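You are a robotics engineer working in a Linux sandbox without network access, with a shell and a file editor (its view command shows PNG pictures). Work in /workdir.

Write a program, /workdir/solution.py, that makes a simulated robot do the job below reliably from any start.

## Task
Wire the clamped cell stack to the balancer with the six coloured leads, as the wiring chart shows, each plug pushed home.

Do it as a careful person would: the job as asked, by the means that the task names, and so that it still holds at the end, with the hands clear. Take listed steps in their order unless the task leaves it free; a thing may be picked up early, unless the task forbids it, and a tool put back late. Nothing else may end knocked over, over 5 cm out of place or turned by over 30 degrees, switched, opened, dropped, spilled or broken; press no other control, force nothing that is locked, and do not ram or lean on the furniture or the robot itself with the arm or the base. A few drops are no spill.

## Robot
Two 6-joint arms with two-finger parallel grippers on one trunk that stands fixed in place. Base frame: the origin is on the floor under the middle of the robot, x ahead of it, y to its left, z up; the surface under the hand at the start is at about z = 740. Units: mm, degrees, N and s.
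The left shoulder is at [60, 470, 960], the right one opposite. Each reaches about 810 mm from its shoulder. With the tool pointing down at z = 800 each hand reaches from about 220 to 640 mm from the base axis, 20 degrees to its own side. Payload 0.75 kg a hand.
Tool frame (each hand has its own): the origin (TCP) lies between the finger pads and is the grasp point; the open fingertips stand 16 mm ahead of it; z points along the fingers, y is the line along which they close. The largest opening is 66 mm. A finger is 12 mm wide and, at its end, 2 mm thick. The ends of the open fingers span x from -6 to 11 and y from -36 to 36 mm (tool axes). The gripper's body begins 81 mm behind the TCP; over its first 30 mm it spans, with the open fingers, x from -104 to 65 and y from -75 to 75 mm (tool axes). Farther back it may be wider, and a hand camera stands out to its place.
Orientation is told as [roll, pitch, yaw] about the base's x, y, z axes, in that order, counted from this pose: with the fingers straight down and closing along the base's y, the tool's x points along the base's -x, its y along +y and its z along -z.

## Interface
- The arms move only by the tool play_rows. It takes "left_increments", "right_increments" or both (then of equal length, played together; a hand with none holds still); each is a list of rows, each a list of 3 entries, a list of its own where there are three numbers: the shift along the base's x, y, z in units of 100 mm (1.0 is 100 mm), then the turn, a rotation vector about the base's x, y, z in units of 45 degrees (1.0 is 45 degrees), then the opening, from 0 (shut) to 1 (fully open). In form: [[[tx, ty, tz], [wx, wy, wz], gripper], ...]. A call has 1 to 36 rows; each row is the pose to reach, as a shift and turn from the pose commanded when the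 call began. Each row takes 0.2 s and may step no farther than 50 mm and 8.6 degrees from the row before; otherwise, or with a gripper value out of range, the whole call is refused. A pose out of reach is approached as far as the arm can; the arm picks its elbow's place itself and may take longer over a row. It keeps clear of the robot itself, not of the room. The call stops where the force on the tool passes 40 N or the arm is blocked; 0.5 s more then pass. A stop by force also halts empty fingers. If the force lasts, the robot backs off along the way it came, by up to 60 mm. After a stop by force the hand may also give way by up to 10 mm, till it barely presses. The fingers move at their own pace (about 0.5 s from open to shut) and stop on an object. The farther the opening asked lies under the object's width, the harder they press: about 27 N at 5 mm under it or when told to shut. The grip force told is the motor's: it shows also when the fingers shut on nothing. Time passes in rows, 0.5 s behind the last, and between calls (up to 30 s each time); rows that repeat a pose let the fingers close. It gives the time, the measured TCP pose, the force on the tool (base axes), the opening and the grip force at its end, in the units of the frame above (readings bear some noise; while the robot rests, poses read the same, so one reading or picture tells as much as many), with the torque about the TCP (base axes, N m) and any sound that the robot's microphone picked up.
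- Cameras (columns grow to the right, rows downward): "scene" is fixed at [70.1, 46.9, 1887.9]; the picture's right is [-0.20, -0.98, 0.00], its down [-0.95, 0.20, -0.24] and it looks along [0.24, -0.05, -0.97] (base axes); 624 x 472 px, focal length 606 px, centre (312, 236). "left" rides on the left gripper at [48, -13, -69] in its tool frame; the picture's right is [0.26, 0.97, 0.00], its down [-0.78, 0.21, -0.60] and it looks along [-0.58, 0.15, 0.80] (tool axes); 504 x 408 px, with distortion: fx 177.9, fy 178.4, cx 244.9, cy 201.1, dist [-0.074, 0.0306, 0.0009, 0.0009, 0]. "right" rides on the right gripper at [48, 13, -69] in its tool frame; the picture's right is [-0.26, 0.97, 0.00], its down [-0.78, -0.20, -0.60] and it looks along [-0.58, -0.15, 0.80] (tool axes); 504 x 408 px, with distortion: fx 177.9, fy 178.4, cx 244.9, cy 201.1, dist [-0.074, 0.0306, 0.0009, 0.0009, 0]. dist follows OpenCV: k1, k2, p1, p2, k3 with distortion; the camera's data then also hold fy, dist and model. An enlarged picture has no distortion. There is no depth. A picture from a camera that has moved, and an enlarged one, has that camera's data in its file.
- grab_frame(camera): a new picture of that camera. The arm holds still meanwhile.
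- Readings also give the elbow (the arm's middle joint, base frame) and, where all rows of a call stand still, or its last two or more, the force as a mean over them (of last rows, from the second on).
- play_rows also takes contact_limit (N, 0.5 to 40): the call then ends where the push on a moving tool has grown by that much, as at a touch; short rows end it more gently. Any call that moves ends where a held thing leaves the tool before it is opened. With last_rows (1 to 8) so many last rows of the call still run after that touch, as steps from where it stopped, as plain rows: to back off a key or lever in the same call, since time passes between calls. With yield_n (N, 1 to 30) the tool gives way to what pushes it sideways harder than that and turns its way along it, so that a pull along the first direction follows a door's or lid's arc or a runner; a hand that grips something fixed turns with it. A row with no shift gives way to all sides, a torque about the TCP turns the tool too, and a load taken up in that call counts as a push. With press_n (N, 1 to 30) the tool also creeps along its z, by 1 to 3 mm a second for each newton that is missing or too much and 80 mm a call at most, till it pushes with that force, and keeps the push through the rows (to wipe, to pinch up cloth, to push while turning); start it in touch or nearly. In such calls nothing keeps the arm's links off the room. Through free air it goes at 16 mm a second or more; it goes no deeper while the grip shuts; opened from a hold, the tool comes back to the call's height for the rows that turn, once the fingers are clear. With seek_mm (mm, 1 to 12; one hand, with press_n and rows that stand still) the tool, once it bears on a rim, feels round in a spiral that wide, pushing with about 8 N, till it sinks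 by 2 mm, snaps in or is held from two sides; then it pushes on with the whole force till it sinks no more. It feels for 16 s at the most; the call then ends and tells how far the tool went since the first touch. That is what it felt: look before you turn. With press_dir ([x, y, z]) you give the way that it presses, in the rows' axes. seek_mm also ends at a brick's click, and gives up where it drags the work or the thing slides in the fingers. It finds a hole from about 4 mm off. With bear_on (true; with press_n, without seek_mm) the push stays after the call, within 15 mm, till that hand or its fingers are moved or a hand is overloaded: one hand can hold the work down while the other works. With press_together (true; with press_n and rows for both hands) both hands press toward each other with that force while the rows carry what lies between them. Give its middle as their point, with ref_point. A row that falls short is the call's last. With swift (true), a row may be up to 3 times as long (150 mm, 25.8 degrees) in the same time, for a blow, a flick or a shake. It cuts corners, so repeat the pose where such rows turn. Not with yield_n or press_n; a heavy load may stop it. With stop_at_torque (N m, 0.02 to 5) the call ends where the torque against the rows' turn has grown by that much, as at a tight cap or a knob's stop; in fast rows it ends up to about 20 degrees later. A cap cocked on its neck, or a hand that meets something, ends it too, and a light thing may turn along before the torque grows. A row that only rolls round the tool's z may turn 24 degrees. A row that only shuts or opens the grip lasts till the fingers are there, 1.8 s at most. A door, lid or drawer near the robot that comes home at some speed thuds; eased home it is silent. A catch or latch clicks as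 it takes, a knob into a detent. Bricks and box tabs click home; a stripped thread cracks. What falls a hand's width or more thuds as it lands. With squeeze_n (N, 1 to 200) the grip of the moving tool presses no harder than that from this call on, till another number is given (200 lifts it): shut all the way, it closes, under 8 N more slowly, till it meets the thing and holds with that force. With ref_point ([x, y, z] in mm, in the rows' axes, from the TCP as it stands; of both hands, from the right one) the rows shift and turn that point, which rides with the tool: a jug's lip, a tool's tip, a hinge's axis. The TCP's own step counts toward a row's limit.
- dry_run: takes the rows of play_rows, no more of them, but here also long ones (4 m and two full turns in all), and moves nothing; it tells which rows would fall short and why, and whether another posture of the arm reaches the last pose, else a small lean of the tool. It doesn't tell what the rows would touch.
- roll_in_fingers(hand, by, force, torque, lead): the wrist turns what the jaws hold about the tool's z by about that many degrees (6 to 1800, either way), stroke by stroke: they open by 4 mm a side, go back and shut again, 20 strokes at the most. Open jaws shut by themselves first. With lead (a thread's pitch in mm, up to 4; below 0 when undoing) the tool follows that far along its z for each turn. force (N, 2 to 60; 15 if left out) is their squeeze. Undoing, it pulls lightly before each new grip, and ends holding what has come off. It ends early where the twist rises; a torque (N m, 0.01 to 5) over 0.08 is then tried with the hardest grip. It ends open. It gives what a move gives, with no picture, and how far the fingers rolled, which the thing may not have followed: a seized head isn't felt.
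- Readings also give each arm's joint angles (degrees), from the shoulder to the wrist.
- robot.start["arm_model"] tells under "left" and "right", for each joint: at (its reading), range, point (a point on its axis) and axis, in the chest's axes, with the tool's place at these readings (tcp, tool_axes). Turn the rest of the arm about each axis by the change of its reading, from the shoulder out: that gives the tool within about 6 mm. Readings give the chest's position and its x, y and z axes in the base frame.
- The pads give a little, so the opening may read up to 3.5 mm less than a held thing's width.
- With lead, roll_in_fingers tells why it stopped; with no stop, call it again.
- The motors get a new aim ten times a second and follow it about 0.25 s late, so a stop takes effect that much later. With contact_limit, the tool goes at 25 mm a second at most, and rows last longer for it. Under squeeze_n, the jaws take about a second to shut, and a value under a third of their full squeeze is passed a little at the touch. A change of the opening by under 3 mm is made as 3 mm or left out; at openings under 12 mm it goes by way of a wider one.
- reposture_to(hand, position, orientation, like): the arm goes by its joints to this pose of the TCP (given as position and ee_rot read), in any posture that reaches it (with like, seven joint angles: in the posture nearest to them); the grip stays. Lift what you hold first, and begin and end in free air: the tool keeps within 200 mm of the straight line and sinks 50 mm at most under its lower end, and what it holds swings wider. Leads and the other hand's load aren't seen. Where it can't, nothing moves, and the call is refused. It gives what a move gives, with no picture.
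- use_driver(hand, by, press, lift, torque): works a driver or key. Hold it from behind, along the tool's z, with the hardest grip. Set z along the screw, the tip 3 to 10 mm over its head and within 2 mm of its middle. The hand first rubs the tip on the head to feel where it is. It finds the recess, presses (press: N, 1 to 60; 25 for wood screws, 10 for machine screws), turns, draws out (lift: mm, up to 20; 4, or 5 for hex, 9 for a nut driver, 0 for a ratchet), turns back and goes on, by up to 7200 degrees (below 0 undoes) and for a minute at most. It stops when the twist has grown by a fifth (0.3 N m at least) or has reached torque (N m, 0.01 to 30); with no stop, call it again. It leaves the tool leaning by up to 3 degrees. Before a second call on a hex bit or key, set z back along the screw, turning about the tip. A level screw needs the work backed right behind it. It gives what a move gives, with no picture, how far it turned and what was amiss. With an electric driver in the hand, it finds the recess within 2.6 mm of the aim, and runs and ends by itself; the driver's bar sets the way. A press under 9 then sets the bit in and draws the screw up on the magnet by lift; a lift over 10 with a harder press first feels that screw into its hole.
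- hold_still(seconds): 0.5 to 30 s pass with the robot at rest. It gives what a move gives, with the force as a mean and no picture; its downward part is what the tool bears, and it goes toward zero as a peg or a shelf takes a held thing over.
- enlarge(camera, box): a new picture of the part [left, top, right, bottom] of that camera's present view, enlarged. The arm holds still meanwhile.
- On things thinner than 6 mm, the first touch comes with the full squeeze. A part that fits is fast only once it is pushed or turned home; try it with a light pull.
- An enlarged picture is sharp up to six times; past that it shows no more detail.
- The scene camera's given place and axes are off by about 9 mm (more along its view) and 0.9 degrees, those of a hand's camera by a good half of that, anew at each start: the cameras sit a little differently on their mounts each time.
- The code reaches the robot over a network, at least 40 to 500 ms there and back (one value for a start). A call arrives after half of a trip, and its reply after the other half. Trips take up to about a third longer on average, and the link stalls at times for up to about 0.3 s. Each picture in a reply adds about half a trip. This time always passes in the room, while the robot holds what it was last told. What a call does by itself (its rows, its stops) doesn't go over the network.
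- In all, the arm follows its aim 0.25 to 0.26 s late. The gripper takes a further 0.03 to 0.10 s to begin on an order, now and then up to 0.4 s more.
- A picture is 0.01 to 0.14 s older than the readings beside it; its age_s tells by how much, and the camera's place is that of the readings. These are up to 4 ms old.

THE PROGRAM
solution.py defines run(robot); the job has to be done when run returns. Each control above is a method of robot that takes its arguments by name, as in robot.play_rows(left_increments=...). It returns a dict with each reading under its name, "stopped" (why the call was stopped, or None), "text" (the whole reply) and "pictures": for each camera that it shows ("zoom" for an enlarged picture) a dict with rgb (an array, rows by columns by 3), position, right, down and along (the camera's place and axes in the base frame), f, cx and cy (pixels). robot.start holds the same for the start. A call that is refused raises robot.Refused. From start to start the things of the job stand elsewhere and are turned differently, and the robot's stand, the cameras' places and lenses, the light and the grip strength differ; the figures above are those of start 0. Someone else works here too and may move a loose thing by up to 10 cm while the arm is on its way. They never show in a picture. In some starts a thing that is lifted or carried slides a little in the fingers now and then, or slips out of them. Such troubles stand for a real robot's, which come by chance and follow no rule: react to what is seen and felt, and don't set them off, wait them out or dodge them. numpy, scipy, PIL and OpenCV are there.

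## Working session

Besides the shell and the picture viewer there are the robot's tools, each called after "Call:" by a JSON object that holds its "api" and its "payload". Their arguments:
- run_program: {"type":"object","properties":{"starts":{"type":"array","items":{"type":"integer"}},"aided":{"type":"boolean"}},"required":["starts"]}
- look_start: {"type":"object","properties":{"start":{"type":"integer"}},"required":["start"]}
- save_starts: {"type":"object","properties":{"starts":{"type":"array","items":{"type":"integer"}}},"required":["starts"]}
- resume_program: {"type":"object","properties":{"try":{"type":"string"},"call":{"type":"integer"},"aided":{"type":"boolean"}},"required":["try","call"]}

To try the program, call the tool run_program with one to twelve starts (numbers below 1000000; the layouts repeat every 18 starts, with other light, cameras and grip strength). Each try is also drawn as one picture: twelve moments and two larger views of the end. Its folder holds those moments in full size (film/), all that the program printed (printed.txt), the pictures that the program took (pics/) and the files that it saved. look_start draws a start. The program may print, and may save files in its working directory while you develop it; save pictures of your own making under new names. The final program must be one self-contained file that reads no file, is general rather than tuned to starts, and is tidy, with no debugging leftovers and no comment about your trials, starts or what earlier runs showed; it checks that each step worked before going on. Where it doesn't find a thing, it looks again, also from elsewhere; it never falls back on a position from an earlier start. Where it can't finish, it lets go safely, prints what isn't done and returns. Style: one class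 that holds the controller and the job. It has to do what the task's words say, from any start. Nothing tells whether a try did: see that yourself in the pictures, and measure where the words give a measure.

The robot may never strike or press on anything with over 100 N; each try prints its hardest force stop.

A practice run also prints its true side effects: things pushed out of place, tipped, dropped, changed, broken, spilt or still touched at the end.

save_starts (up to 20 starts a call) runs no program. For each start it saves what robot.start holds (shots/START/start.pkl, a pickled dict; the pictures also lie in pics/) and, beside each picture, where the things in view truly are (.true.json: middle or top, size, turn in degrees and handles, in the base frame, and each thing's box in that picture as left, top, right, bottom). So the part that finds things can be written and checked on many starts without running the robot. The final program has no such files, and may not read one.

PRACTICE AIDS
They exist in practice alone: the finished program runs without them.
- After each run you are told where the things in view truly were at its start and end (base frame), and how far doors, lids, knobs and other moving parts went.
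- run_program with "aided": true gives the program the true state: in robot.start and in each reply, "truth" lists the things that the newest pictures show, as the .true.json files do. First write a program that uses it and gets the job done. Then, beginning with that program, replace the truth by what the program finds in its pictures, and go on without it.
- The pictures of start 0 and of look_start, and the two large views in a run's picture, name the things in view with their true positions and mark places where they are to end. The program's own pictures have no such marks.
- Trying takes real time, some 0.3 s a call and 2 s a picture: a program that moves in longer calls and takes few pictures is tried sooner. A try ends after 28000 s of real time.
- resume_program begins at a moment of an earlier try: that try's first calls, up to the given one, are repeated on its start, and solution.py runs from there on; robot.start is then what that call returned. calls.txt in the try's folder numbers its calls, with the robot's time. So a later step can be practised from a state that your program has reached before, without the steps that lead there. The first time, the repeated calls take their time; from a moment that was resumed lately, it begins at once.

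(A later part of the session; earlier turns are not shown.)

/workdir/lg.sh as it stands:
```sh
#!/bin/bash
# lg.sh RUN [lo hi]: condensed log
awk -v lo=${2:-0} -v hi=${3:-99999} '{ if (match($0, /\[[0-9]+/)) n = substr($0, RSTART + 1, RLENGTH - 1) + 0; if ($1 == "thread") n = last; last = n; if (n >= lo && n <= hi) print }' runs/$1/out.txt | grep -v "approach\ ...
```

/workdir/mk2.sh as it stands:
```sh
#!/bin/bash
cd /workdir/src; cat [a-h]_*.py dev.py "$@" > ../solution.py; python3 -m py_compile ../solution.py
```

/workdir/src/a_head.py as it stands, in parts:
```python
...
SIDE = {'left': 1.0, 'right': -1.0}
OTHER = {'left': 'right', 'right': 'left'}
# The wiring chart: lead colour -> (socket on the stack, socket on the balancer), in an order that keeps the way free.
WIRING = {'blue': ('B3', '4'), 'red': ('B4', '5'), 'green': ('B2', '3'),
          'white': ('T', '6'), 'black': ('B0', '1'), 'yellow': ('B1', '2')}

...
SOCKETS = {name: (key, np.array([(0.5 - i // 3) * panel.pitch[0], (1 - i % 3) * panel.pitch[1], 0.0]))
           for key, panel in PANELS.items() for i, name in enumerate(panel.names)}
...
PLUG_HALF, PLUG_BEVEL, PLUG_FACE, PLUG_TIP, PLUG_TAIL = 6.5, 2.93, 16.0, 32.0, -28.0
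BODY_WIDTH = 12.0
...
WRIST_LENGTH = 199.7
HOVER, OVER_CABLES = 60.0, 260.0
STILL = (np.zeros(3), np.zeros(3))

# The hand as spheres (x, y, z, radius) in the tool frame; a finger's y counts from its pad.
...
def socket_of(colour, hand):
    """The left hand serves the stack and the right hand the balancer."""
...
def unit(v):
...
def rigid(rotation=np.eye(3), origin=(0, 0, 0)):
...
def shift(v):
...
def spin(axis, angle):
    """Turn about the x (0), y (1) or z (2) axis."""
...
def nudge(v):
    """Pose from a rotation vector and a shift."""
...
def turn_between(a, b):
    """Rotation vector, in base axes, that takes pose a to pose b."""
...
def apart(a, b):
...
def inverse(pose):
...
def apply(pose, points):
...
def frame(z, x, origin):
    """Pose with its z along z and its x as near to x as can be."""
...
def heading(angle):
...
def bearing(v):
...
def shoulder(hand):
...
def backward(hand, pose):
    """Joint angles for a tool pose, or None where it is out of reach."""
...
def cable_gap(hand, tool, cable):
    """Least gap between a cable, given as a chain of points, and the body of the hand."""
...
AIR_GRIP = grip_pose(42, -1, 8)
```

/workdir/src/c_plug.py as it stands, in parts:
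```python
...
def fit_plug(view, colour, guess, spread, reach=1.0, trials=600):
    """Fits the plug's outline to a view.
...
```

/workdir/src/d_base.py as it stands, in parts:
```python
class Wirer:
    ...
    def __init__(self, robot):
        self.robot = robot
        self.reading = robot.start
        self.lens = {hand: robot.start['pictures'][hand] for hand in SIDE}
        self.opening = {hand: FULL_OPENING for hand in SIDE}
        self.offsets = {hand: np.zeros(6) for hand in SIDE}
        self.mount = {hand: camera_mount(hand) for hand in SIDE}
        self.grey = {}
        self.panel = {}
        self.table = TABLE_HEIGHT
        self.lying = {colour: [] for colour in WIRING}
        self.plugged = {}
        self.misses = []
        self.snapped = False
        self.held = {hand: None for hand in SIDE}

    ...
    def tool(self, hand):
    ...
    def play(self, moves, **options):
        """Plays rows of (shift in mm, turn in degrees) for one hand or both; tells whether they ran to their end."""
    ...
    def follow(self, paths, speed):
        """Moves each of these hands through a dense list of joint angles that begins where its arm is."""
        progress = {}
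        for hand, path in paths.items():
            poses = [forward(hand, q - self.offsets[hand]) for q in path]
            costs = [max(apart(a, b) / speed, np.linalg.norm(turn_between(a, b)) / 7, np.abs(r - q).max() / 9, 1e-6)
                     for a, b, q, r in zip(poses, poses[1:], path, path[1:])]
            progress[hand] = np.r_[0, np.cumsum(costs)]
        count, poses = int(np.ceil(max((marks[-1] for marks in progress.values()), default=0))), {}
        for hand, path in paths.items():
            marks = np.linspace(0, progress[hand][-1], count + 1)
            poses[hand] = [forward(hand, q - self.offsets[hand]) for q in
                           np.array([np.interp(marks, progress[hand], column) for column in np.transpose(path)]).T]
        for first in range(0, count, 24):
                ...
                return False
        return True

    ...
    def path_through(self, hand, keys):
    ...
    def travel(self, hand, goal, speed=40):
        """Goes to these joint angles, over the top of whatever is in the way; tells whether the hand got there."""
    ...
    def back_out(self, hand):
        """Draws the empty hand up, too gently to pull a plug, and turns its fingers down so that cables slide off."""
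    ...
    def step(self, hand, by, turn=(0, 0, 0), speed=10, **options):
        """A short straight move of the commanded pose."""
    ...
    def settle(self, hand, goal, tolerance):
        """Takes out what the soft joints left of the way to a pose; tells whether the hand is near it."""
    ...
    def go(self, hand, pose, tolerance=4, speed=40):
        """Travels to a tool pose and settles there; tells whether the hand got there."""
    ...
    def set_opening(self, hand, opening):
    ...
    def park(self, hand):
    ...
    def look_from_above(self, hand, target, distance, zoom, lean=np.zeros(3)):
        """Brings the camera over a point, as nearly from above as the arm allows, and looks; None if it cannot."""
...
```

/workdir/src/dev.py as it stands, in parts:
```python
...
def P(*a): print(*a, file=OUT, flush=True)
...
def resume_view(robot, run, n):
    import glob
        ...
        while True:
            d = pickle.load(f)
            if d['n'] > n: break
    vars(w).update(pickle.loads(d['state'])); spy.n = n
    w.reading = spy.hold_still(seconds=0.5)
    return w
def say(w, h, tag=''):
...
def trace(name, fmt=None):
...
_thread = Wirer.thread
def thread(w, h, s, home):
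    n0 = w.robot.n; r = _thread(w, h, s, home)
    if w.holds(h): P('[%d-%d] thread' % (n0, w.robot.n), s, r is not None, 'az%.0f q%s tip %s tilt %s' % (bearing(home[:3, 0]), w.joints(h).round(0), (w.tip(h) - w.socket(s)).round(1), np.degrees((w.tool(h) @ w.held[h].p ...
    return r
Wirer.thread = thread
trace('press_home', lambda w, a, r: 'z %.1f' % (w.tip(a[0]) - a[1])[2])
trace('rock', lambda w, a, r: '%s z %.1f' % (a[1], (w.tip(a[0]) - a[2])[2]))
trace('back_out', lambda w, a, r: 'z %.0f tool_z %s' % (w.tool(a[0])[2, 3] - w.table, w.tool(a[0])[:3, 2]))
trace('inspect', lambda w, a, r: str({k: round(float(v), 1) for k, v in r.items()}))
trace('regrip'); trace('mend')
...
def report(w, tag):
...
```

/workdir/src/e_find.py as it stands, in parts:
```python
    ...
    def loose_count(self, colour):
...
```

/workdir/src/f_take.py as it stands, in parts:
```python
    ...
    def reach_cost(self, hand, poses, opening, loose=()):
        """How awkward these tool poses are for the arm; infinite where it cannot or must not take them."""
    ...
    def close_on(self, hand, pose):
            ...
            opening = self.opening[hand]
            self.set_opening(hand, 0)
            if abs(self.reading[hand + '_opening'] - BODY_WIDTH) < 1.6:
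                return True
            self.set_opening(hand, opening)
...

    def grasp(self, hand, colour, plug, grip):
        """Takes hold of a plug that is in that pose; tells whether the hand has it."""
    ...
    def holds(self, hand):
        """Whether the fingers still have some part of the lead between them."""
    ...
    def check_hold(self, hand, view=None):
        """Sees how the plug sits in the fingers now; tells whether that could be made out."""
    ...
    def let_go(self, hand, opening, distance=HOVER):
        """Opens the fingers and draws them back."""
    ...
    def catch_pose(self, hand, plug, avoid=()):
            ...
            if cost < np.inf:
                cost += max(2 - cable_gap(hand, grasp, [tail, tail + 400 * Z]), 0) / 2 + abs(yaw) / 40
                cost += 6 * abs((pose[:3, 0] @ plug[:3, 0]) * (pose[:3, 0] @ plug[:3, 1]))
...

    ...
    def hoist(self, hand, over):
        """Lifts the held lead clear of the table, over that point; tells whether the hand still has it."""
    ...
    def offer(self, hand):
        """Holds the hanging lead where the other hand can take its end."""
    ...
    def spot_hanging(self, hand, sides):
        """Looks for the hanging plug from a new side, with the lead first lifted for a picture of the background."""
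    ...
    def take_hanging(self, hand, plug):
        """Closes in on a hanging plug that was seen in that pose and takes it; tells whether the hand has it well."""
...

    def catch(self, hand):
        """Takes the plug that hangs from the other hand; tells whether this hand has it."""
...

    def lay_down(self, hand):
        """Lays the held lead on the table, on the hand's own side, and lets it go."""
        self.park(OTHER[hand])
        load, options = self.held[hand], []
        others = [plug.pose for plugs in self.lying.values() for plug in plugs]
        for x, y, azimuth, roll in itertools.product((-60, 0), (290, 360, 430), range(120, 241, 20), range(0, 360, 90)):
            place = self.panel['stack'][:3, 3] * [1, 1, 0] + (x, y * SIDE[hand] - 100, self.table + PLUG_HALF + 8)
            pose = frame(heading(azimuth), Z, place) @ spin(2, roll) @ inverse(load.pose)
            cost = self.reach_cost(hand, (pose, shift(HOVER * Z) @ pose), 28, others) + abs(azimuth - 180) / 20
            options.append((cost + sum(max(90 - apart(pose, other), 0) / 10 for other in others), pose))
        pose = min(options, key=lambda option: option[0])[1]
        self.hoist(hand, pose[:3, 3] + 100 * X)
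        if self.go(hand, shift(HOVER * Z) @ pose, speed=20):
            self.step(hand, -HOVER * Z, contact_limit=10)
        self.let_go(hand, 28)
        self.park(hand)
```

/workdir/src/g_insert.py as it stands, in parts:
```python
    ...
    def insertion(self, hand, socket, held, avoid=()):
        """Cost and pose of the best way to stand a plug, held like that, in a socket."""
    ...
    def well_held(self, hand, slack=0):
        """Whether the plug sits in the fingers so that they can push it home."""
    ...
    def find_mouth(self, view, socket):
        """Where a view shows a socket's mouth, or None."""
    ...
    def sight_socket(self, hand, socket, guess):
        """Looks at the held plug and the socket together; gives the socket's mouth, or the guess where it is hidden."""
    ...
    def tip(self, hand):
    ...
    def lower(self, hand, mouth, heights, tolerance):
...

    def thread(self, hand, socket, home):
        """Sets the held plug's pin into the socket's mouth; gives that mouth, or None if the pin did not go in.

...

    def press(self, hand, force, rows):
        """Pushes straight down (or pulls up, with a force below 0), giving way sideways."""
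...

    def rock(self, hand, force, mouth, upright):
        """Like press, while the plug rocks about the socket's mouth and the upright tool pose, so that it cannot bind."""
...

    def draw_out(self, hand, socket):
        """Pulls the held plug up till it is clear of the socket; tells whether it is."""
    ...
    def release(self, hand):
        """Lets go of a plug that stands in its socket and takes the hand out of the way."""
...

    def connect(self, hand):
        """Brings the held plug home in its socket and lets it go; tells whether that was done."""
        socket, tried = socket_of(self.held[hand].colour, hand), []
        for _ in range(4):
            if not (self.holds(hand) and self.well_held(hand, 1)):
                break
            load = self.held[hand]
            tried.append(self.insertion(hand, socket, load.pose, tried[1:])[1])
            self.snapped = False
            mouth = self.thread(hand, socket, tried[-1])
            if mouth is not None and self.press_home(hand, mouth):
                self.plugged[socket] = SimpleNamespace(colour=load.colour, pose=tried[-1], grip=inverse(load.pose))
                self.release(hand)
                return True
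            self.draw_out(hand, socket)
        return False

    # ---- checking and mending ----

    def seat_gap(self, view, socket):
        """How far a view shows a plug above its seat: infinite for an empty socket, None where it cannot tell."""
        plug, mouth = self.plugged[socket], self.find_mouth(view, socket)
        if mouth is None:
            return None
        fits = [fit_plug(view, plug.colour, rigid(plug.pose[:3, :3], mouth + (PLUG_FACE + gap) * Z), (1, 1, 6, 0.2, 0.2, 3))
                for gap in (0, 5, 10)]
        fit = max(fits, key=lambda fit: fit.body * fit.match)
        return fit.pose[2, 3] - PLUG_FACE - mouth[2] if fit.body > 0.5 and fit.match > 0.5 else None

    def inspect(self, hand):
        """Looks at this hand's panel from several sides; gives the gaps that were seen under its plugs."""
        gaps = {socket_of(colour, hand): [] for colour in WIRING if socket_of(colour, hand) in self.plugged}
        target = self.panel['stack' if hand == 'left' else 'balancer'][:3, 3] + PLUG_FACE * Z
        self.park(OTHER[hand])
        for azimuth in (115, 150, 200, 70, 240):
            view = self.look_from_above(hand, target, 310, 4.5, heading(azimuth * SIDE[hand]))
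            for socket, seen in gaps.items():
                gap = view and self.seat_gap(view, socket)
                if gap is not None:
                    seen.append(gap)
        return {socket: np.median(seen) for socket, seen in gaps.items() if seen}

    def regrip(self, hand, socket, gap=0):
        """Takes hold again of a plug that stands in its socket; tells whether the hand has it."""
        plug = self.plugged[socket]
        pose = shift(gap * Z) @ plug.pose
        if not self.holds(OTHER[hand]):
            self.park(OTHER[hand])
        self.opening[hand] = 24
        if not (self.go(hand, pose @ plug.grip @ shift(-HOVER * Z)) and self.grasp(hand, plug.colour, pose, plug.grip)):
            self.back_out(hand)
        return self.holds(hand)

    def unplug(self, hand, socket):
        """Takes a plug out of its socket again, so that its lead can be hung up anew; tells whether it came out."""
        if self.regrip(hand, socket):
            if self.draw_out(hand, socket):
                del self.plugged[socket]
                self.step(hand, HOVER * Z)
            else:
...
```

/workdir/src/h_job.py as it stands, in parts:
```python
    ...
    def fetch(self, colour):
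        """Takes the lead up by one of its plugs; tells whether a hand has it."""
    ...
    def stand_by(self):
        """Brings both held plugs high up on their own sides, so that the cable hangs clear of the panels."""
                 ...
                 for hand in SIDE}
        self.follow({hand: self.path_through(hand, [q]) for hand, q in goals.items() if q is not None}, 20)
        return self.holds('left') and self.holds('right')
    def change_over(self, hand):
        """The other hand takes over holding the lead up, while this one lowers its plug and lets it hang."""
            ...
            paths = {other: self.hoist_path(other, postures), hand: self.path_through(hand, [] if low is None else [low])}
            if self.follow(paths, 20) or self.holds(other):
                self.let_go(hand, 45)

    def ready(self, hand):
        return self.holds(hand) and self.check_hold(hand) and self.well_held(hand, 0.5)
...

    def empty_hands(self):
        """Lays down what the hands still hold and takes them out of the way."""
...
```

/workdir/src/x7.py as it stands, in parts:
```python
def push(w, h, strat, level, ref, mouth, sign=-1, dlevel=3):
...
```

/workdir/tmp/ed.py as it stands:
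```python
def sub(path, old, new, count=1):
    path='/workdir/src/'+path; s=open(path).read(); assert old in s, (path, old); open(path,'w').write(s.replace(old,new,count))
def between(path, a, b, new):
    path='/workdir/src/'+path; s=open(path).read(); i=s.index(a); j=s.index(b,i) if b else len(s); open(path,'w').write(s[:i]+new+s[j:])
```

```bash
cd /workdir && for s in 7 10 12 14 19 20 24 29 31 33; do echo "== $s"; grep -h "TRUE end\|TRUE sab\|TRUE mend\|SABOT" runs/033_start$s/out.txt | sed 's/call.* t [0-9.]*//' | cut -c1-130; done; grep -h "TRUE" runs/033_start24/out.txt;  W=170 ./lg.sh 033_start24 195 240;  W=170 ./lg.sh 033_start24 700 900
```

```text
== 7
TRUE end  B3:2 4:2 B4:2 5:2 B2:2 3:2 T:2 6:3 B0:2 1:2 B1:? 2:?
SABOTAGE B0 3.837332320649807
SABOTAGE 2 3.25340796924354
TRUE sabotage  B3:2 4:2 B4:2 5:2 B2:2 3:2 T:2 6:3 B0:5 1:2 B1:? 2:?
TRUE mended  B3:2 4:2 B4:2 5:2 B2:2 3:2 T:2 6:3 B0:2 1:2 B1:? 2:?
== 10
TRUE end  B3:-2 4:-3 B4:-2 5:-3 B2:-2 3:-3 T:-2 6:-3 B0:-2 1:-3 B1:? 2:?
SABOTAGE B1 3.6964456052724017
SABOTAGE 5 1.4801347270152974
TRUE sabotage  B3:-2 4:-3 B4:-2 5:-1 B2:-2 3:-3 T:-2 6:-2 B0:-2 1:-3 B1:? 2:?
TRUE mended  B3:-2 4:-3 B4:-2 5:-3 B2:-2 3:-3 T:-2 6:-2 B0:-2 1:-3 B1:? 2:?
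== 12
TRUE end  B3:-2 4:-1 B4:-2 5:-1 B2:-2 3:-1 T:-2 6:-1 B0:-2 1:-1 B1:? 2:?
SABOTAGE B0 2.9818864144591544
SABOTAGE 3 6.588884821136503
TRUE sabotage  B3:-2 4:-1 B4:-2 5:-1 B2:-2 3:6 T:-2 6:-1 B0:1 1:-1 B1:? 2:?
TRUE mended  B3:-2 4:-1 B4:-2 5:-1 B2:-2 3:-1 T:-2 6:-1 B0:-2 1:-1 B1:? 2:?
== 14
TRUE end  B3:-1 4:-1 B4:-1 5:-1 B2:-1 3:-1 T:-1 6:-1 B0:-1 1:-1 B1:? 2:?
SABOTAGE 3 2.743212216882057
TRUE sabotage  B3:-1 4:-1 B4:-1 5:-1 B2:-1 3:1 T:-1 6:-1 B0:-1 1:-1 B1:? 2:?
TRUE mended  B3:-1 4:-1 B4:-1 5:-1 B2:-1 3:-1 T:-1 6:-1 B0:-1 1:-1 B1:? 2:?
== 19
TRUE end  B3:-2 4:-2 B4:-2 5:-2 B2:-2 3:-2 T:-2 6:-2 B0:-2 1:-2 B1:? 2:?
SABOTAGE B0 8.13763800275683
SABOTAGE 2 6.3409912042211545
TRUE sabotage  B3:-2 4:-2 B4:-2 5:-2 B2:-2 3:-2 T:-2 6:-2 B0:8 1:-2 B1:? 2:?
TRUE mended  B3:-2 4:-2 B4:-2 5:-2 B2:-2 3:-1 T:-2 6:-2 B0:-2 1:-2 B1:? 2:?
== 20
TRUE end  B3:-0 4:-0 B4:-0 5:-0 B2:-0 3:-0 T:-0 6:-0 B0:1 1:-0 B1:? 2:?
SABOTAGE B2 2.9607153722181465
TRUE sabotage  B3:-0 4:-0 B4:-0 5:-0 B2:3 3:1 T:-0 6:-0 B0:1 1:-0 B1:? 2:?
TRUE mended  B3:-0 4:-0 B4:-0 5:-0 B2:-0 3:1 T:-0 6:-0 B0:1 1:-0 B1:? 2:?
== 24
TRUE end  B3:-1 4:2 B4:-1 5:-1 B2:-1 3:-1 T:-1 6:-1 B0:-1 1:-1 B1:? 2:?
SABOTAGE B1 6.1848429395845415
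SABOTAGE 4 2.662495784308817
TRUE sabotage  B3:-1 4:1 B4:-1 5:-0 B2:-1 3:-1 T:-1 6:-0 B0:-1 1:-1 B1:? 2:?
TRUE mended  B3:-1 4:1 B4:-1 5:-0 B2:-1 3:-0 T:-1 6:-0 B0:-1 1:-1 B1:? 2:?
== 29
TRUE end  B3:-0 4:-1 B4:-0 5:-1 B2:-0 3:-1 T:-0 6:-1 B0:-0 1:-1 B1:? 2:?
SABOTAGE B1 6.191316824846126
TRUE sabotage  B3:-0 4:-1 B4:-0 5:-1 B2:-0 3:-1 T:-0 6:-1 B0:-0 1:-1 B1:? 2:?
TRUE mended  B3:-0 4:-1 B4:-0 5:-1 B2:-0 3:-1 T:-0 6:-1 B0:-0 1:-1 B1:? 2:?
== 31
TRUE end  B3:-2 4:-2 B4:-2 5:-2 B2:-2 3:-2 T:-2 6:-2 B0:-2 1:-2 B1:? 2:?
SABOTAGE T 3.1613410518276623
TRUE sabotage  B3:-2 4:-2 B4:-2 5:-2 B2:-2 3:-2 T:1 6:-2 B0:-2 1:-2 B1:? 2:?
TRUE mended  B3:-2 4:-2 B4:-2 5:-2 B2:-2 3:-2 T:-2 6:-2 B0:-2 1:-2 B1:? 2:?
== 33
TRUE end  B3:-1 4:-1 B4:-1 5:-1 B2:-1 3:-1 T:-1 6:-1 B0:-1 1:-1 B1:? 2:?
SABOTAGE B4 2.62835968833906
SABOTAGE 6 3.430524280159375
TRUE sabotage  B3:-1 4:-1 B4:1 5:-1 B2:-1 3:-1 T:-1 6:3 B0:-1 1:-1 B1:? 2:?
TRUE mended  B3:-1 4:-1 B4:-1 5:-1 B2:-1 3:-1 T:-1 6:-1 B0:-1 1:-1 B1:? 2:?
TRUE blue call 235 t 421.6 B3:-1 4:2 B4:- 5:- B2:- 3:- T:- 6:- B0:- 1:- B1:? 2:?
TRUE red call 332 t 600.9 B3:-1 4:2 B4:-1 5:-1 B2:- 3:- T:- 6:- B0:- 1:- B1:? 2:?
TRUE green call 426 t 769.2 B3:-1 4:2 B4:-1 5:-1 B2:-1 3:-1 T:- 6:- B0:- 1:- B1:? 2:?
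TRUE white call 588 t 1071.1 B3:-1 4:2 B4:-1 5:-1 B2:-1 3:-1 T:-1 6:-1 B0:- 1:- B1:? 2:?
TRUE black call 772 t 1387.1 B3:-1 4:2 B4:-1 5:-1 B2:-1 3:-1 T:-1 6:-1 B0:-1 1:-1 B1:? 2:?
TRUE yellow call 853 t 1544.6 B3:-1 4:2 B4:-1 5:-1 B2:-1 3:-1 T:-1 6:-1 B0:-1 1:-1 B1:? 2:?
TRUE end call 876 t 1596.9 B3:-1 4:2 B4:-1 5:-1 B2:-1 3:-1 T:-1 6:-1 B0:-1 1:-1 B1:? 2:?
TRUE sabotage call 927 t 1682.7 B3:-1 4:1 B4:-1 5:-0 B2:-1 3:-1 T:-1 6:-0 B0:-1 1:-1 B1:? 2:?
TRUE mended call 985 t 1827.9 B3:-1 4:1 B4:-1 5:-0 B2:-1 3:-0 T:-1 6:-0 B0:-1 1:-1 B1:? 2:?
[196-196] check_hold['right'] -> False lean50.1 corner[-8.9 -0.4 -0.1] yaw-0.8 roll-3.9 op11.8
[206-207] rock['right'] -> None -10 z 59.5
[206-207] draw_out['right', '4'] -> True 
[210-210] check_hold['right'] -> False lean42.4 corner[-8.9 -0.1 -0.7] yaw1.7 roll-2.3 op11.8
[207-221] thread 4 True az-90 q[  21.   34.  105.   74.   45. -125.] tip [  0.7   1.4 -11.1] tilt [1.2 2.1] lean43.4 corner[-9.6 -0.1 -0.4] 
[222-223] rock['right'] -> None 15 z -15.2
[223-224] rock['right'] -> None 18 z -16.6
[224-225] rock['right'] -> None 21 z -17.4
[225-226] rock['right'] -> None 24 z -18.6
   [227] heard: snap
[226-227] rock['right'] -> None 27 z -22.8
[221-228] press_home['right'] -> True z -22.3
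[230-233] back_out['right'] -> None z 258 tool_z [ 0. -0. -1.]
[235-238] aim[] -> * c11 right op28 lean44 st0 at [-103. -390. -117.] az-169 lit18
[238-244] close_on['right'] -> True op 11.8 miss [-0.3  0.8  0.4]
[235-248] fetch['red'] -> True 
[235-331] wire['red'] -> None 
TRUE red call 332 t 600.9 B3:-1 4:2 B4:-1 5:-1 B2:- 3:- T:- 6:- B0:- 1:- B1:? 2:?
MARK green call 332 t 600.9
    [714] hanging50 [1. 3. 2.] tilt 37
    [716] hanging50 [-0. -0. -1.] tilt 37
[716-723] close_on['left'] -> True op 12.2 miss [ 0.8 -0.4  0.9]
[727-740] thread B0 True az-165 q[ 62.  43.  71. -56.  63.  99.] tip [  1.3   0.8 -10.4] tilt [1.4 0.4] lean41.2 corner[-12.5  -0.8   1.
   [742] heard: snap
[741-742] rock['left'] -> None 15 z -17.1
[740-743] press_home['left'] -> True z -16.7
[745-747] back_out['left'] -> None z 272 tool_z [ 0.12 -0.18 -0.98]
[727-748] connect['left'] -> True 
[748-762] thread 1 True az-60 q[  18.   57.   58.   48.   83. -117.] tip [ -0.4   3.1 -12.5] tilt [ 0.3 -1.6] lean39.8 corner[-5.4  1.4 -2.6] 
   [764] heard: snap
[763-764] rock['right'] -> None 15 z -17.9
[762-765] press_home['right'] -> True z -17.9
[767-770] back_out['right'] -> None z 260 tool_z [ 0.17  0.1  -0.98]
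[748-771] connect['right'] -> True 
[772-775] aim[] -> * c29 right op28 lean44 st0 at [ -67. -450. -116.] az-175 lit18
[775-781] close_on['right'] -> True op 11.8 miss [-0.1  0.  -0.4]
[783-785] hoist['right'] -> True 
[772-785] fetch['yellow'] -> True 
    [793] hanging110 [ 14.  24. -12.] tilt 2
    [796] hanging50 [-4. -1.  3.] tilt 2
[796-802] close_on['left'] -> True op 11.8 miss [-0.5 -0.3  0.8]
[786-803] catch['left'] -> True 
[806-819] thread B1 True az90 q[ 31.  45.  67.  57.  53. -90.] tip [  0.5  -0.8 -10.3] tilt [0.3 0. ] lean39.2 corner[-12.5  -0.5  -0.
   [821] heard: snap
[820-821] rock['left'] -> None 15 z -16.8
[819-822] press_home['left'] -> True z -16.3
[824-826] back_out['left'] -> None z 271 tool_z [ 0.28 -0.23 -0.93]
[806-827] connect['left'] -> True 
[827-843] thread 2 True az-90 q[  13.   40.   91.   60.   56. -117.] tip [  0.2   1.1 -10.9] tilt [-0.1  1. ] lean44.2 corner[-3.5  0.1 -0.4] 
   [845] heard: snap
[844-845] rock['right'] -> None 15 z -16.1
[843-846] press_home['right'] -> True z -16.1
[848-851] back_out['right'] -> None z 258 tool_z [ 0. -0. -1.]
[827-852] connect['right'] -> True 
[772-852] wire['yellow'] -> None 
TRUE yellow call 853 t 1544.6 B3:-1 4:2 B4:-1 5:-1 B2:-1 3:-1 T:-1 6:-1 B0:-1 1:-1 B1:? 2:?
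MARK end call 853 t 1544.6
[853-863] inspect['left'] -> * {'B3': 0.0, 'B4': -0.0, 'B2': -0.1, 'T': 0.1, 'B0': -0.0, 'B1': -0.1}
[864-874] inspect['right'] -> * {'4': 3.2, '5': -0.1, '3': -0.6, '1': -0.2, '2': 1.1}
TRUE end call 876 t 1596.9 B3:-1 4:2 B4:-1 5:-1 B2:-1 3:-1 T:-1 6:-1 B0:-1 1:-1 B1:? 2:?
[878-887] close_on['left'] -> True op 11.8 miss [0.2 0.1 1.7]
[876-887] regrip['left', 'B1'] -> True 
SABOTAGE B1 6.1848429395845415
[897-899] back_out['left'] -> None z 271 tool_z [ 0.29 -0.24 -0.93]
[900-914] regrip['right', '4'] -> True 
SABOTAGE 4 2.662495784308817
```

```bash
cd /workdir && W=170 ./lg.sh 033_start24 160 200; python3 m25.py 033_start24 168 174 196 202 210 216 868 870
```

```text
[161-163] back_out['left'] -> None z 278 tool_z [ 0.36 -0.47 -0.81]
[174-174] check_hold['right'] -> False lean50.5 corner[-9.6 -0.4  0.4] yaw-0.5 roll-3.1 op11.8
[182-182] check_hold['right'] -> False lean50.5 corner[-9.6 -0.4  0.4] yaw-0.5 roll-3.1 op11.8
[185-185] check_hold['right'] -> False lean50.5 corner[-9.6 -0.4  0.4] yaw-0.5 roll-3.1 op11.8
[164-186] thread 4 False az-60 q[  22.   41.   83.   45.   67. -118.] tip [-0.2  0.3 -1.1] tilt [1.2 1.7] lean50.5 corner[-9.6 -0.4  0.4] 
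[186-187] rock['right'] -> None -10 z 54.8
[186-187] draw_out['right', '4'] -> True 
[196-196] check_hold['right'] -> False lean50.1 corner[-8.9 -0.4 -0.1] yaw-0.8 roll-3.9 op11.8
[187-206] thread 4 False az-60 q[  23.   42.   81.   43.   67. -114.] tip [ 3.8  0.3 -1.1] tilt [ 2.  -8.2] lean42.4 corner[-8.9 -0.1 -0.7] 
[164-234] connect['right'] -> True 
```

View /workdir/tmp/a.png

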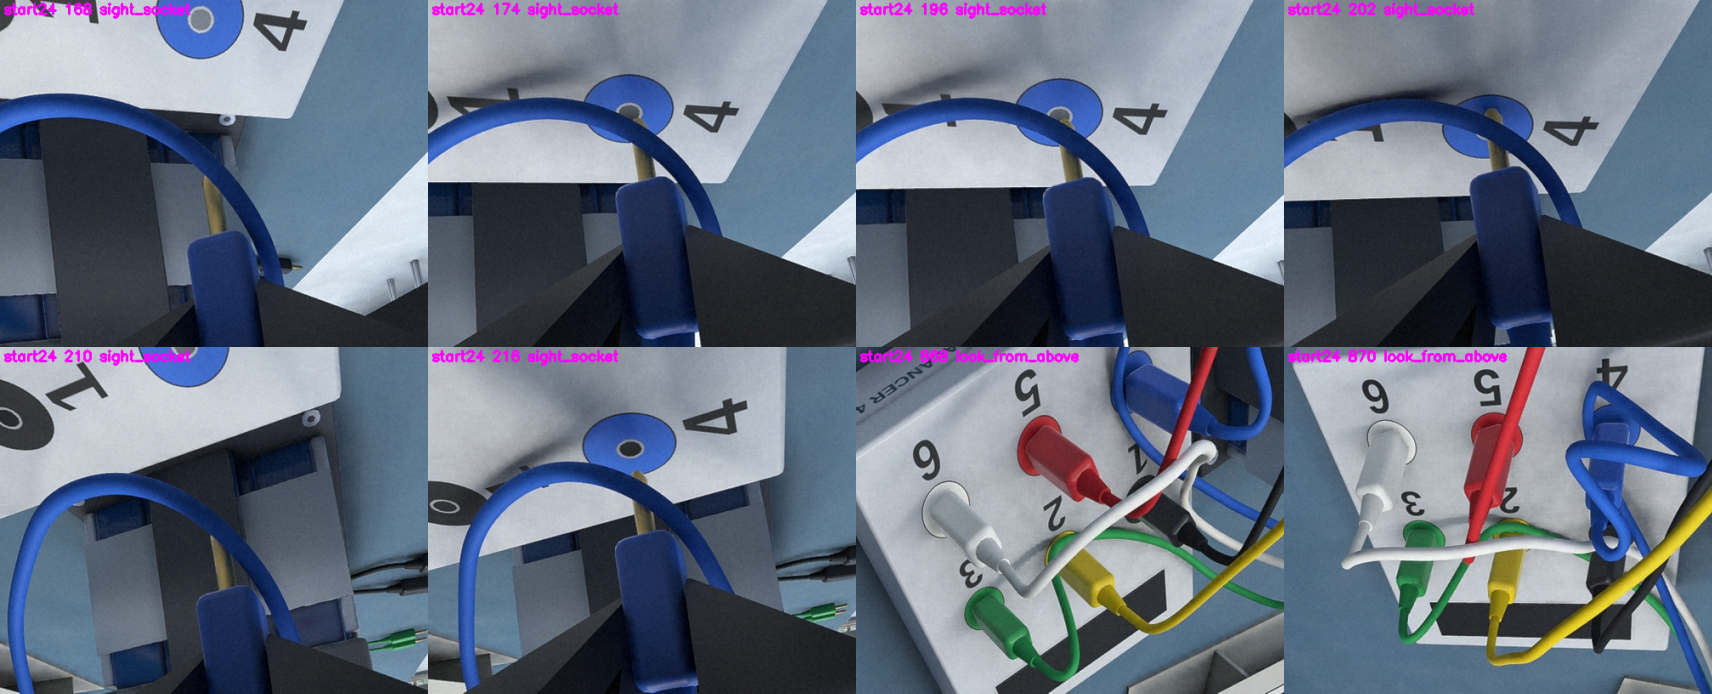

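```bash
cd /workdir && rm -rf src_bak3 && cp -r src src_bak3 && cat > tmp/e1.py <<'E'
exec(open('tmp/ed.py').read())
sub('a_head.py',"""WIRING = {'blue': ('B3', '4'), 'red': ('B4', '5'), 'green': ('B2', '3'),
          'white': ('T', '6'), 'black': ('B0', '1'), 'yellow': ('B1', '2')}""","""WIRING = {'blue': ('B3', '4'), 'black': ('B0', '1'), 'yellow': ('B1', '2'),
          'red': ('B4', '5'), 'green': ('B2', '3'), 'white': ('T', '6')}""")
sub('a_head.py',"HOVER, OVER_CABLES = 60.0, 260.0\n","HOVER, OVER_CABLES = 60.0, 260.0\nTETHERED_SPEED = 8.0\n")
sub('d_base.py',"        self.misses = []\n","        self.misses = []\n        self.tried = {name: [] for name in SOCKETS}\n")
sub('d_base.py',"""            costs = [max(apart(a, b) / speed, np.linalg.norm(turn_between(a, b)) / 7, np.abs(r - q).max() / 9, 1e-6)
""","""            costs = [max(apart(a, b) / speed, np.linalg.norm(turn_between(a, b)) / min(speed / 2, 7), np.abs(r - q).max() / 9, 1e-6)
""")
# catch
sub('f_take.py',"cost += max(2 - cable_gap(hand, grasp, [tail, tail + 400 * Z]), 0) / 2 + abs(yaw) / 40","cost += max(2 - cable_gap(hand, grasp, [tail, tail + 400 * Z]), 0) / 1.5 + abs(yaw) / 40")
between('f_take.py','    def catch(self','    def lay_down','''    def face_cable(self, hand):
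        """Draws back with the caught plug's tail tipped away from the hand, so that the cable cannot get round it."""
        load, back = self.held[hand], unit(self.tool(hand)[:3, 2] * [-1, -1, 0])
        middle = apply(self.tool(hand), load.pose[:3, 3]) + 30 * Z
        for distance, lean in itertools.product((80, 40, 0), (0.35, 0.2, 0)):
            pose = frame(lean * back - Z, back, middle + distance * back) @ inverse(load.pose)
            if self.reach_cost(hand, [pose], 45) < np.inf:
                self.follow({hand: self.path_through(hand, [backward(hand, pose)])}, TETHERED_SPEED)
                break

    def catch(self, hand):
        """Takes the plug that hangs from the other hand; tells whether this hand has it."""
        sides = []
        for _ in range(4):
            if self.holds(OTHER[hand]) and self.take_hanging(hand, self.spot_hanging(hand, sides)):
                self.face_cable(hand)
                return True
        return False

''')
between('f_take.py','    def lay_down',None,'''    def lay_down(self, hand):
        """Lays the held lead on the hand's side of the table, or before the panels if its other end is plugged in."""
        self.park(OTHER[hand])
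        load, options = self.held[hand], []
        tethered = self.loose_count(load.colour) < 2
        places = itertools.product((-150,), (40, 100)) if tethered else itertools.product((-60, 0), (290, 360, 430))
        others = [plug.pose for plugs in self.lying.values() for plug in plugs]
        for (x, y), azimuth, roll in itertools.product(places, range(120, 241, 20), range(0, 360, 90)):
            place = self.panel['stack'][:3, 3] * [1, 1, 0] + (x, y * SIDE[hand] - 100, self.table + PLUG_HALF + 8)
            pose = frame(heading(azimuth), Z, place) @ spin(2, roll) @ inverse(load.pose)
            cost = self.reach_cost(hand, (pose, shift(HOVER * Z) @ pose), 28, others) + abs(azimuth - 180) / 20
            options.append((cost + sum(max(90 - apart(pose, other), 0) / 10 for other in others), pose))
        cost, pose = min(options, key=lambda option: option[0])
        if not tethered:
            self.hoist(hand, pose[:3, 3] + 100 * X)
        if cost < np.inf and self.go(hand, shift(HOVER * Z) @ pose, speed=TETHERED_SPEED if tethered else 20):
            self.step(hand, -HOVER * Z, contact_limit=10)
        self.let_go(hand, 28)
        self.back_out(hand)
        self.park(hand)

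''')
between('g_insert.py','    def thread(self','    def press(self','''    def come_over(self, hand, socket, pose):
        """Brings the held plug to a tool pose over its socket; tells whether it got there.

        A lead's second end comes down from outside its row of sockets, so that the slack falls clear of the other row.
        """
        if self.loose_count(self.held[hand].colour) < 2:
            for share in (3.6, 2.4, 1.2):
                aside = shift(share * SOCKETS[socket][1][0] * X + 90 * Z) @ pose
                if self.reach_cost(hand, [aside], BODY_WIDTH + 8) < np.inf:
                    if not (self.travel(hand, backward(hand, aside), TETHERED_SPEED)
                            and self.follow({hand: self.path_through(hand, [backward(hand, pose)])}, TETHERED_SPEED)):
                        return False
                    break
        return self.go(hand, pose, 4, TETHERED_SPEED) and self.holds(hand)

    def sweep(self, hand):
        """Circles the pin low over the socket, wider and wider, to push away cables that would get under the plug."""
        radii = np.r_[np.linspace(4, 20, 17), np.full(9, 20), 14, 7, 0]
        self.play({hand: [(radius * heading(36 * k) - 3 * (radius > 7) * Z, np.zeros(3)) for k, radius in enumerate(radii)]})
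        self.step(hand, 20 * Z)

    def thread(self, hand, socket, home, sweep):
        """Sets the held plug's pin into the socket's mouth; gives that mouth, or None if the pin did not go in.

        A push makes the soft arm slide away from its shoulder, so the pin lands a little short and circles there.
        """
        load = self.held[hand]
        if not self.come_over(hand, socket, shift(HOVER * Z) @ home @ inverse(load.pose)):
            return None
        mouth = self.sight_socket(hand, socket, self.socket(socket))
        short = heading(bearing(shoulder(hand) - mouth))
        self.settle(hand, frame(-Z, home[:3, 0], mouth + (PLUG_TIP + 32) * Z) @ inverse(load.pose), 1)
        if sweep:
            self.lower(hand, mouth, (22, 12, 6, 3), 1.5)
            self.sweep(hand)
        self.lower(hand, mouth + short, (22, 15, 10, 7), 1.5)
        mouth = self.sight_socket(hand, socket, mouth)
        if not (self.holds(hand) and self.well_held(hand, 1.5)):
            return None
        self.lower(hand, mouth + 1.3 * short, (4, 2.5), 0.6)
        self.step(hand, -4 * Z, speed=2.5)
        middle = 1.5 * short
        for attempt in range(5):
            circle = [(middle + 3 * heading(angle), np.zeros(3)) for angle in range(0, 721, 45)]
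            self.play({hand: circle + [(middle, np.zeros(3))]}, press_n=5, press_dir=[0, 0, -1])
            if not self.holds(hand):
                break
            if mouth[2] - self.tip(hand)[2] > 5:
                return mouth
            if attempt % 2:
                mouth = self.sight_socket(hand, socket, mouth)
            middle = np.clip(1.5 * (mouth - self.tip(hand)), -5, 5) * [1, 1, 0]
        return None

''')
between('g_insert.py','    def rock(self','    def draw_out','''    def rock(self, hand, force, mouth, upright, sway=0):
        """Like press, while the plug rocks about the socket's mouth and the upright tool pose, so that it cannot bind.

        sway widens the rocking about the line along which the fingers close.
        """
        pose = self.tool(hand)
        back = 1.3 * np.clip(turn_between(pose, upright), -5, 5) * [1, 1, 0]
        rounds = [2.5 * heading(45 * k) + sway * (heading(45 * k) @ pose[:3, 1]) * pose[:3, 1] for k in range(1, 17)]
        turns = [min(k / 3, 1) * (back + turn) for k, turn in enumerate(rounds, 1)] + [back] * 2
        self.play({hand: [(np.zeros(3), turn) for turn in turns]}, press_n=abs(force), yield_n=1,
                  press_dir=[0, 0, -float(np.sign(force))], ref_point=[float(v) for v in mouth - pose[:3, 3]])

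    def press_home(self, hand, mouth, forces):
        """Pushes the threaded plug down, harder and harder, till it snaps in or the fingers slide along it."""
        self.press(hand, 12, 5)
        if self.holds(hand):
            tilt = np.degrees(np.cross((self.tool(hand) @ self.held[hand].pose)[:3, 2], -Z))
            upright = nudge(np.r_[tilt / 2, 0, 0, 0]) @ self.tool(hand)
            for count, force in enumerate(forces):
                if self.holds(hand) and not self.snapped and mouth[2] - self.tip(hand)[2] < PLUG_TIP - PLUG_FACE + 3:
                    self.rock(hand, force, mouth, upright, min(1.5 * count, 3))
        self.press(hand, 1, 8)

''')
between('g_insert.py','    def connect(self','    # ---- checking','''    def connect(self, hand):
        """Brings the held plug home in its socket and lets it go; tells whether that was done."""
        load = self.held[hand]
        socket = socket_of(load.colour, hand)
        tried = self.tried[socket]
        for attempt in range(3):
            if not (self.ready(hand, 1) if attempt else self.well_held(hand, 1)):
                break
            home = self.insertion(hand, socket, load.pose, tried[-1:])[1]
            self.snapped = False
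            mouth = self.thread(hand, socket, home, sweep=bool(tried))
            tried.append(home)
            if mouth is not None:
                self.press_home(hand, mouth, (15, 18, 21) if len(tried) < 3 else (15, 18, 21, 24))
            if self.snapped or not (self.draw_out(hand, socket) or mouth is None):
                self.plugged[socket] = SimpleNamespace(colour=load.colour, pose=home, pushed=False)
                self.release(hand)
                return self.snapped or not self.unplug(hand, socket)
            self.step(hand, HOVER * Z, speed=TETHERED_SPEED)
        return False

''')
between('g_insert.py','    def seat_gap',None,'''    def seat_gap(self, view, socket):
        """How far a view shows a plug above its seat, or None where it does not show it."""
        plug, mouth = self.plugged[socket], self.find_mouth(view, socket)
        if mouth is None:
            return None
        fits = [fit_plug(view, plug.colour, rigid(plug.pose[:3, :3], mouth + (PLUG_FACE + gap) * Z), (1, 1, 6, 0.2, 0.2, 3))
                for gap in (0, 5, 10)]
        fit = max(fits, key=lambda fit: fit.body * fit.match)
        gap = fit.pose[2, 3] - PLUG_FACE - mouth[2]
        return gap if fit.body > 0.38 and fit.match > 0.6 and -2.5 < gap < 14 else None

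    def inspect(self, hand):
        """Looks at this hand's panel from several sides; gives the gap under each plug, or None if it was not seen."""
        gaps = {socket_of(colour, hand): [] for colour in WIRING if socket_of(colour, hand) in self.plugged}
        target = self.panel['stack' if hand == 'left' else 'balancer'][:3, 3] + PLUG_FACE * Z
        self.park(OTHER[hand])
        for azimuth in (115, 150, 200, 70, 240):
            view = self.look_from_above(hand, target, 310, 4.5, heading(azimuth * SIDE[hand]))
            for socket, seen in gaps.items():
                gap = view and self.seat_gap(view, socket)
                if gap is not None:
                    seen.append(gap)
        return {socket: np.median(seen) if seen else None for socket, seen in gaps.items()}

    def regrip(self, hand, socket, gap=0):
        """Takes hold again of a plug in its socket, or feels that the socket is empty; tells whether the hand has it."""
        plug = self.plugged[socket]
        pose = shift(gap * Z) @ plug.pose
        if not self.holds(OTHER[hand]):
            self.park(OTHER[hand])
        for opening in (24, 30):
            self.opening[hand], self.felt_nothing = opening, False
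            if self.go(hand, pose @ AIR_GRIP @ shift(-HOVER * Z)) and self.grasp(hand, plug.colour, pose, AIR_GRIP):
                return True
            self.back_out(hand)
        if self.felt_nothing:
            del self.plugged[socket]
        return False

    def unplug(self, hand, socket):
        """Takes a plug out of its socket again, so that it can be put in anew; tells whether the socket is empty."""
        if self.regrip(hand, socket):
            if self.draw_out(hand, socket):
                del self.plugged[socket]
                self.step(hand, HOVER * Z, speed=TETHERED_SPEED)
            else:
                self.release(hand)
        return socket not in self.plugged

    def mend(self, hand):
        """Inspects this hand's panel; tells whether all was well.

        A plug that stands out or cannot be seen gets another push. One that still stands out is put in anew.
        """
        well = True
        for socket, gap in self.inspect(hand).items():
            plug = self.plugged.get(socket)
            if plug and not plug.pushed and (gap is None or gap > 1):
                if self.regrip(hand, socket, gap or 0):
                    self.snapped, plug.pushed = False, True
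                    self.press_home(hand, self.socket(socket), (15, 18))
                    self.release(hand)
                well = False
            elif plug and gap is not None and gap > 1.6:
                self.unplug(hand, socket)
                self.wire(plug.colour)
                well = False
        self.park(hand)
        return well

''')
sub('d_base.py',"        self.snapped = False\n","        self.snapped = False\n        self.felt_nothing = False\n")
sub('f_take.py',"""            self.set_opening(hand, 0)
            if abs(""","""            self.set_opening(hand, 0)
            self.felt_nothing = self.reading[hand + '_opening'] < BODY_WIDTH / 2
            if abs(""")
sub('h_job.py',"for hand, q in goals.items() if q is not None}, 20)","for hand, q in goals.items() if q is not None}, TETHERED_SPEED)")
sub('h_job.py',"if self.follow(paths, 20) or","if self.follow(paths, TETHERED_SPEED) or")
between('h_job.py','    def ready','    def empty_hands','''    def ready(self, hand, slack=0.5):
        return self.check_hold(hand) and self.well_held(hand, slack)

    def wire(self, colour):
        """Takes the next step for a lead, again and again, till both its ends are in."""
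        for _ in range(20):
            holders = [hand for hand in SIDE if self.holds(hand)]
            done = [hand for hand in SIDE if socket_of(colour, hand) in self.plugged]
            if len(done) == 2:
                break
            if done:
                hand, other = OTHER[done[0]], done[0]
                if not (self.holds(hand) and self.connect(hand)):
                    if not self.unplug(other, socket_of(colour, other)):
                        break
                    self.change_over(hand)
            elif not holders:
                if not self.fetch(colour):
                    break
            elif len(holders) == 1:
                self.offer(holders[0])
                if not self.catch(OTHER[holders[0]]) and self.holds(holders[0]):
                    self.lay_down(holders[0])
            elif self.stand_by():
                unfit = [hand for hand in SIDE if not self.ready(hand)]
                if unfit:
                    self.change_over(unfit[0])
                elif not self.connect('left'):
                    self.change_over('left')
        self.empty_hands()

''')
sub('dev.py',"""def thread(w, h, s, home):
    n0 = w.robot.n; r = _thread(w, h, s, home)""","""def thread(w, h, s, home, sweep):
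    n0 = w.robot.n; r = _thread(w, h, s, home, sweep)""")
sub('dev.py',"trace('press_home', lambda w, a, r: 'z %.1f' % (w.tip(a[0]) - a[1])[2])","trace('press_home', lambda w, a, r: '%s z %.1f' % (w.snapped, (w.tip(a[0]) - a[1])[2])); trace('sweep'); trace('face_cable')")
sub('dev.py',"{k: round(float(v), 1) for k, v in r.items()}","{k: v and round(float(v), 1) for k, v in r.items()}")
sub('dev.py',"    vars(w).update(pickle.loads(d['state'])); spy.n = n\n","    vars(w).update(pickle.loads(d['state'])); spy.n = n\n    vars(w).setdefault('tried', {s: [] for s in SOCKETS})\n")
E
python3 tmp/e1.py && cat > src/x8.py <<'E'
def near(w, tag, c):
    p = w.scene
    c = apply(inverse(frame(p['along'], p['right'], p['position'])), c)
    u = np.array([p['cx'], p['cy']]) + p['f'] * c[:2] / c[2]; h = np.array([104, 78.])
    v = w.robot.enlarge(camera='scene', box=[float(x) for x in np.r_[u - h, u + h]])['pictures']['zoom']['rgb']
    cv2.imwrite('ov_%04d_%s.png' % (w.robot.n, tag), v[..., ::-1])
CASES = {'033_start24': (216, '4', -90), '033_start18': (593, '1', -30), '033_start29': (692, '2', -30), '033_start14': (599, '1', -30)}
def main(robot):
    run = open('/workdir/tmp/case').read().strip(); n, s, az = CASES[run]
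    w = resume_view(robot, run, n); h = 'right'
    w.tried[s].append(frame(-Z, heading(az), w.socket(s)))
    w.step(h, 60 * Z); P(w.ready(h, 1))
    P(w.connect(h)); report(w, 'end')
E
grep -n "sight_socket\['right', '[12]'" runs/033_start29/out.txt runs/033_start14/out.txt | cut -c1-90 | head -20; echo 033_start24 > tmp/case; ./mk2.sh x8.py
```

```text
runs/033_start29/out.txt:233:[588-589] sight_socket['right', '1'] -> *  [ 1.1  0.6 -1.7] t
runs/033_start29/out.txt:236:[595-596] sight_socket['right', '1'] -> * HIDDEN [ 1.1  0.6 -
runs/033_start29/out.txt:280:[687-688] sight_socket['right', '2'] -> *  [ 1.5  0.6 -1.3] t
runs/033_start29/out.txt:283:[693-694] sight_socket['right', '2'] -> *  [ 2.2  0.3 -0.7] t
runs/033_start29/out.txt:295:[708-709] sight_socket['right', '2'] -> * HIDDEN [0. 0. 0.] t
runs/033_start29/out.txt:298:[714-715] sight_socket['right', '2'] -> *  [ 1.7  0.5 -0.8] t
runs/033_start29/out.txt:334:[775-776] sight_socket['right', '2'] -> *  [ 1.4  0.6 -1.2] t
runs/033_start29/out.txt:337:[781-782] sight_socket['right', '2'] -> *  [ 1.8  0.4 -0.9] t
runs/033_start29/out.txt:349:[796-797] sight_socket['right', '2'] -> *  [ 1.4  0.3 -1.3] t
runs/033_start29/out.txt:352:[803-804] sight_socket['right', '2'] -> *  [ 2.   0.6 -1. ] t
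runs/033_start14/out.txt:228:[592-593] sight_socket['right', '1'] -> *  [-2.   0.6 -0.6] t
runs/033_start14/out.txt:231:[598-599] sight_socket['right', '1'] -> *  [-1.6  0.6 -0. ] t
runs/033_start14/out.txt:243:[614-615] sight_socket['right', '1'] -> *  [-1.4  0.5 -0.4] t
runs/033_start14/out.txt:246:[620-621] sight_socket['right', '1'] -> *  [-1.7  0.5 -0. ] t
runs/033_start14/out.txt:328:[819-820] sight_socket['right', '1'] -> *  [-1.5  0.4 -0. ] t
runs/033_start14/out.txt:331:[827-828] sight_socket['right', '1'] -> *  [-1.9  0.7 -0.1] t
runs/033_start14/out.txt:371:[909-910] sight_socket['right', '2'] -> *  [-0.5 -0.2  0.5] t
runs/033_start14/out.txt:374:[916-917] sight_socket['right', '2'] -> *  [-0.3 -0.1  0.7] t
```

```bash
cd /workdir && cat > tmp/e2.py <<'E'
exec(open('tmp/ed.py').read())
between('g_insert.py','    def connect(self','    # ---- checking','''    def connect(self, hand):
        """Brings the held plug home in its socket and lets it go; tells whether it stands there now."""
        colour = self.held[hand].colour
        socket = socket_of(colour, hand)
        tried = self.tried[socket]
        for attempt in range(3):
            if not (self.ready(hand, 1) if attempt else self.well_held(hand, 1)):
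                break
            home = self.insertion(hand, socket, self.held[hand].pose, tried[-1:])[1]
            self.snapped = False
            mouth = self.thread(hand, socket, home, sweep=bool(tried))
            tried.append(home)
            if mouth is not None:
                self.press_home(hand, mouth, (15, 18, 21) if len(tried) < 3 else (15, 18, 21, 24))
            if not self.snapped and (self.draw_out(hand, socket) or mouth is None):
                self.step(hand, HOVER * Z, speed=TETHERED_SPEED)
                continue
            self.plugged[socket] = SimpleNamespace(colour=colour, pose=home, pushed=False)
            self.release(hand)
            if self.snapped or not self.unplug(hand, socket):
                return True
        return False

''')
E
python3 tmp/e2.py; sed -i "s/(692, '2'/(694, '2'/" src/x8.py; ./mk2.sh x8.py; sed -n 210,220p runs/033_start24/calls.txt | cut -c1-150
```

```text
210 359.4 s enlarge
211 360.9 s play_rows
212 362.3 s play_rows
213 363.5 s play_rows
214 364.4 s play_rows
215 365.4 s play_rows
216 365.7 s enlarge
217 366.9 s play_rows
218 367.8 s play_rows
219 368.8 s play_rows
220 370.0 s play_rows
```

Call:
{"api": "resume_program", "payload": {"try": "033_start24", "call": 216, "aided": true}}

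```text
start 24: the program ran to its end; ended at 369 s after 2 calls; force stops 0; side effects: none; picture: runs/034_start24/film.png
truly, at the start (base frame, mm): green lead middle [497.0, 331.0, 743.0]; green plug middle [352.0, 336.0, 746.0], turned -83.0 degrees; green plug middle [357.0, 293.0, 746.0], turned -83.0 degrees; white lead middle [612.0, 215.0, 743.0]; white plug middle [469.0, 234.0, 746.0], turned -89.0 degrees; white plug middle [470.0, 190.0, 746.0], turned -89.0 degrees; black lead middle [494.0, 100.0, 743.0]; black plug middle [360.0, 122.0, 746.0], turned -106.0 degrees; black plug middle [348.0, 80.0, 746.0], turned -106.0 degrees; blue lead middle [487.0, -322.0, 744.0]; blue plug middle [366.0, -265.0, 746.0], turned -62.0 degrees; blue plug middle [386.0, -305.0, 746.0], turned -64.0 degrees; red lead middle [514.0, -357.0, 743.0]; red plug middle [369.0, -360.0, 746.0], turned -80.0 degrees; red plug middle [377.0, -404.0, 746.0], turned -80.0 degrees; yellow lead middle [555.0, -478.0, 743.0]
truly, at the end (base frame, mm): green lead middle [497.0, 331.0, 743.0]; green plug middle [352.0, 336.0, 746.0], turned -83.0 degrees; green plug middle [357.0, 293.0, 746.0], turned -83.0 degrees; white lead middle [612.0, 215.0, 743.0]; white plug middle [469.0, 234.0, 746.0], turned -89.0 degrees; white plug middle [470.0, 190.0, 746.0], turned -89.0 degrees; black lead middle [494.0, 100.0, 743.0]; black plug middle [360.0, 122.0, 746.0], turned -106.0 degrees; black plug middle [348.0, 80.0, 746.0], turned -106.0 degrees; blue lead middle [486.0, -136.0, 823.0]; blue plug middle [456.0, -183.0, 793.0], turned 68.0 degrees; blue plug middle [517.0, -65.0, 876.0], turned 55.0 degrees; red lead middle [514.0, -357.0, 743.0];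 red plug middle [369.0, -360.0, 746.0], turned -80.0 degrees; red plug middle [377.0, -404.0, 746.0], turned -80.0 degrees; yellow lead middle [555.0, -478.0, 743.0]
CRASH AttributeError("'NoneType' object has no attribute 'colour'")
```

```bash
cd /workdir && sed -i "s/if d\['n'\] > n: break/if d['n'] >= n: break/" src/dev.py && ./mk2.sh x8.py
```

```text
(no output)
```

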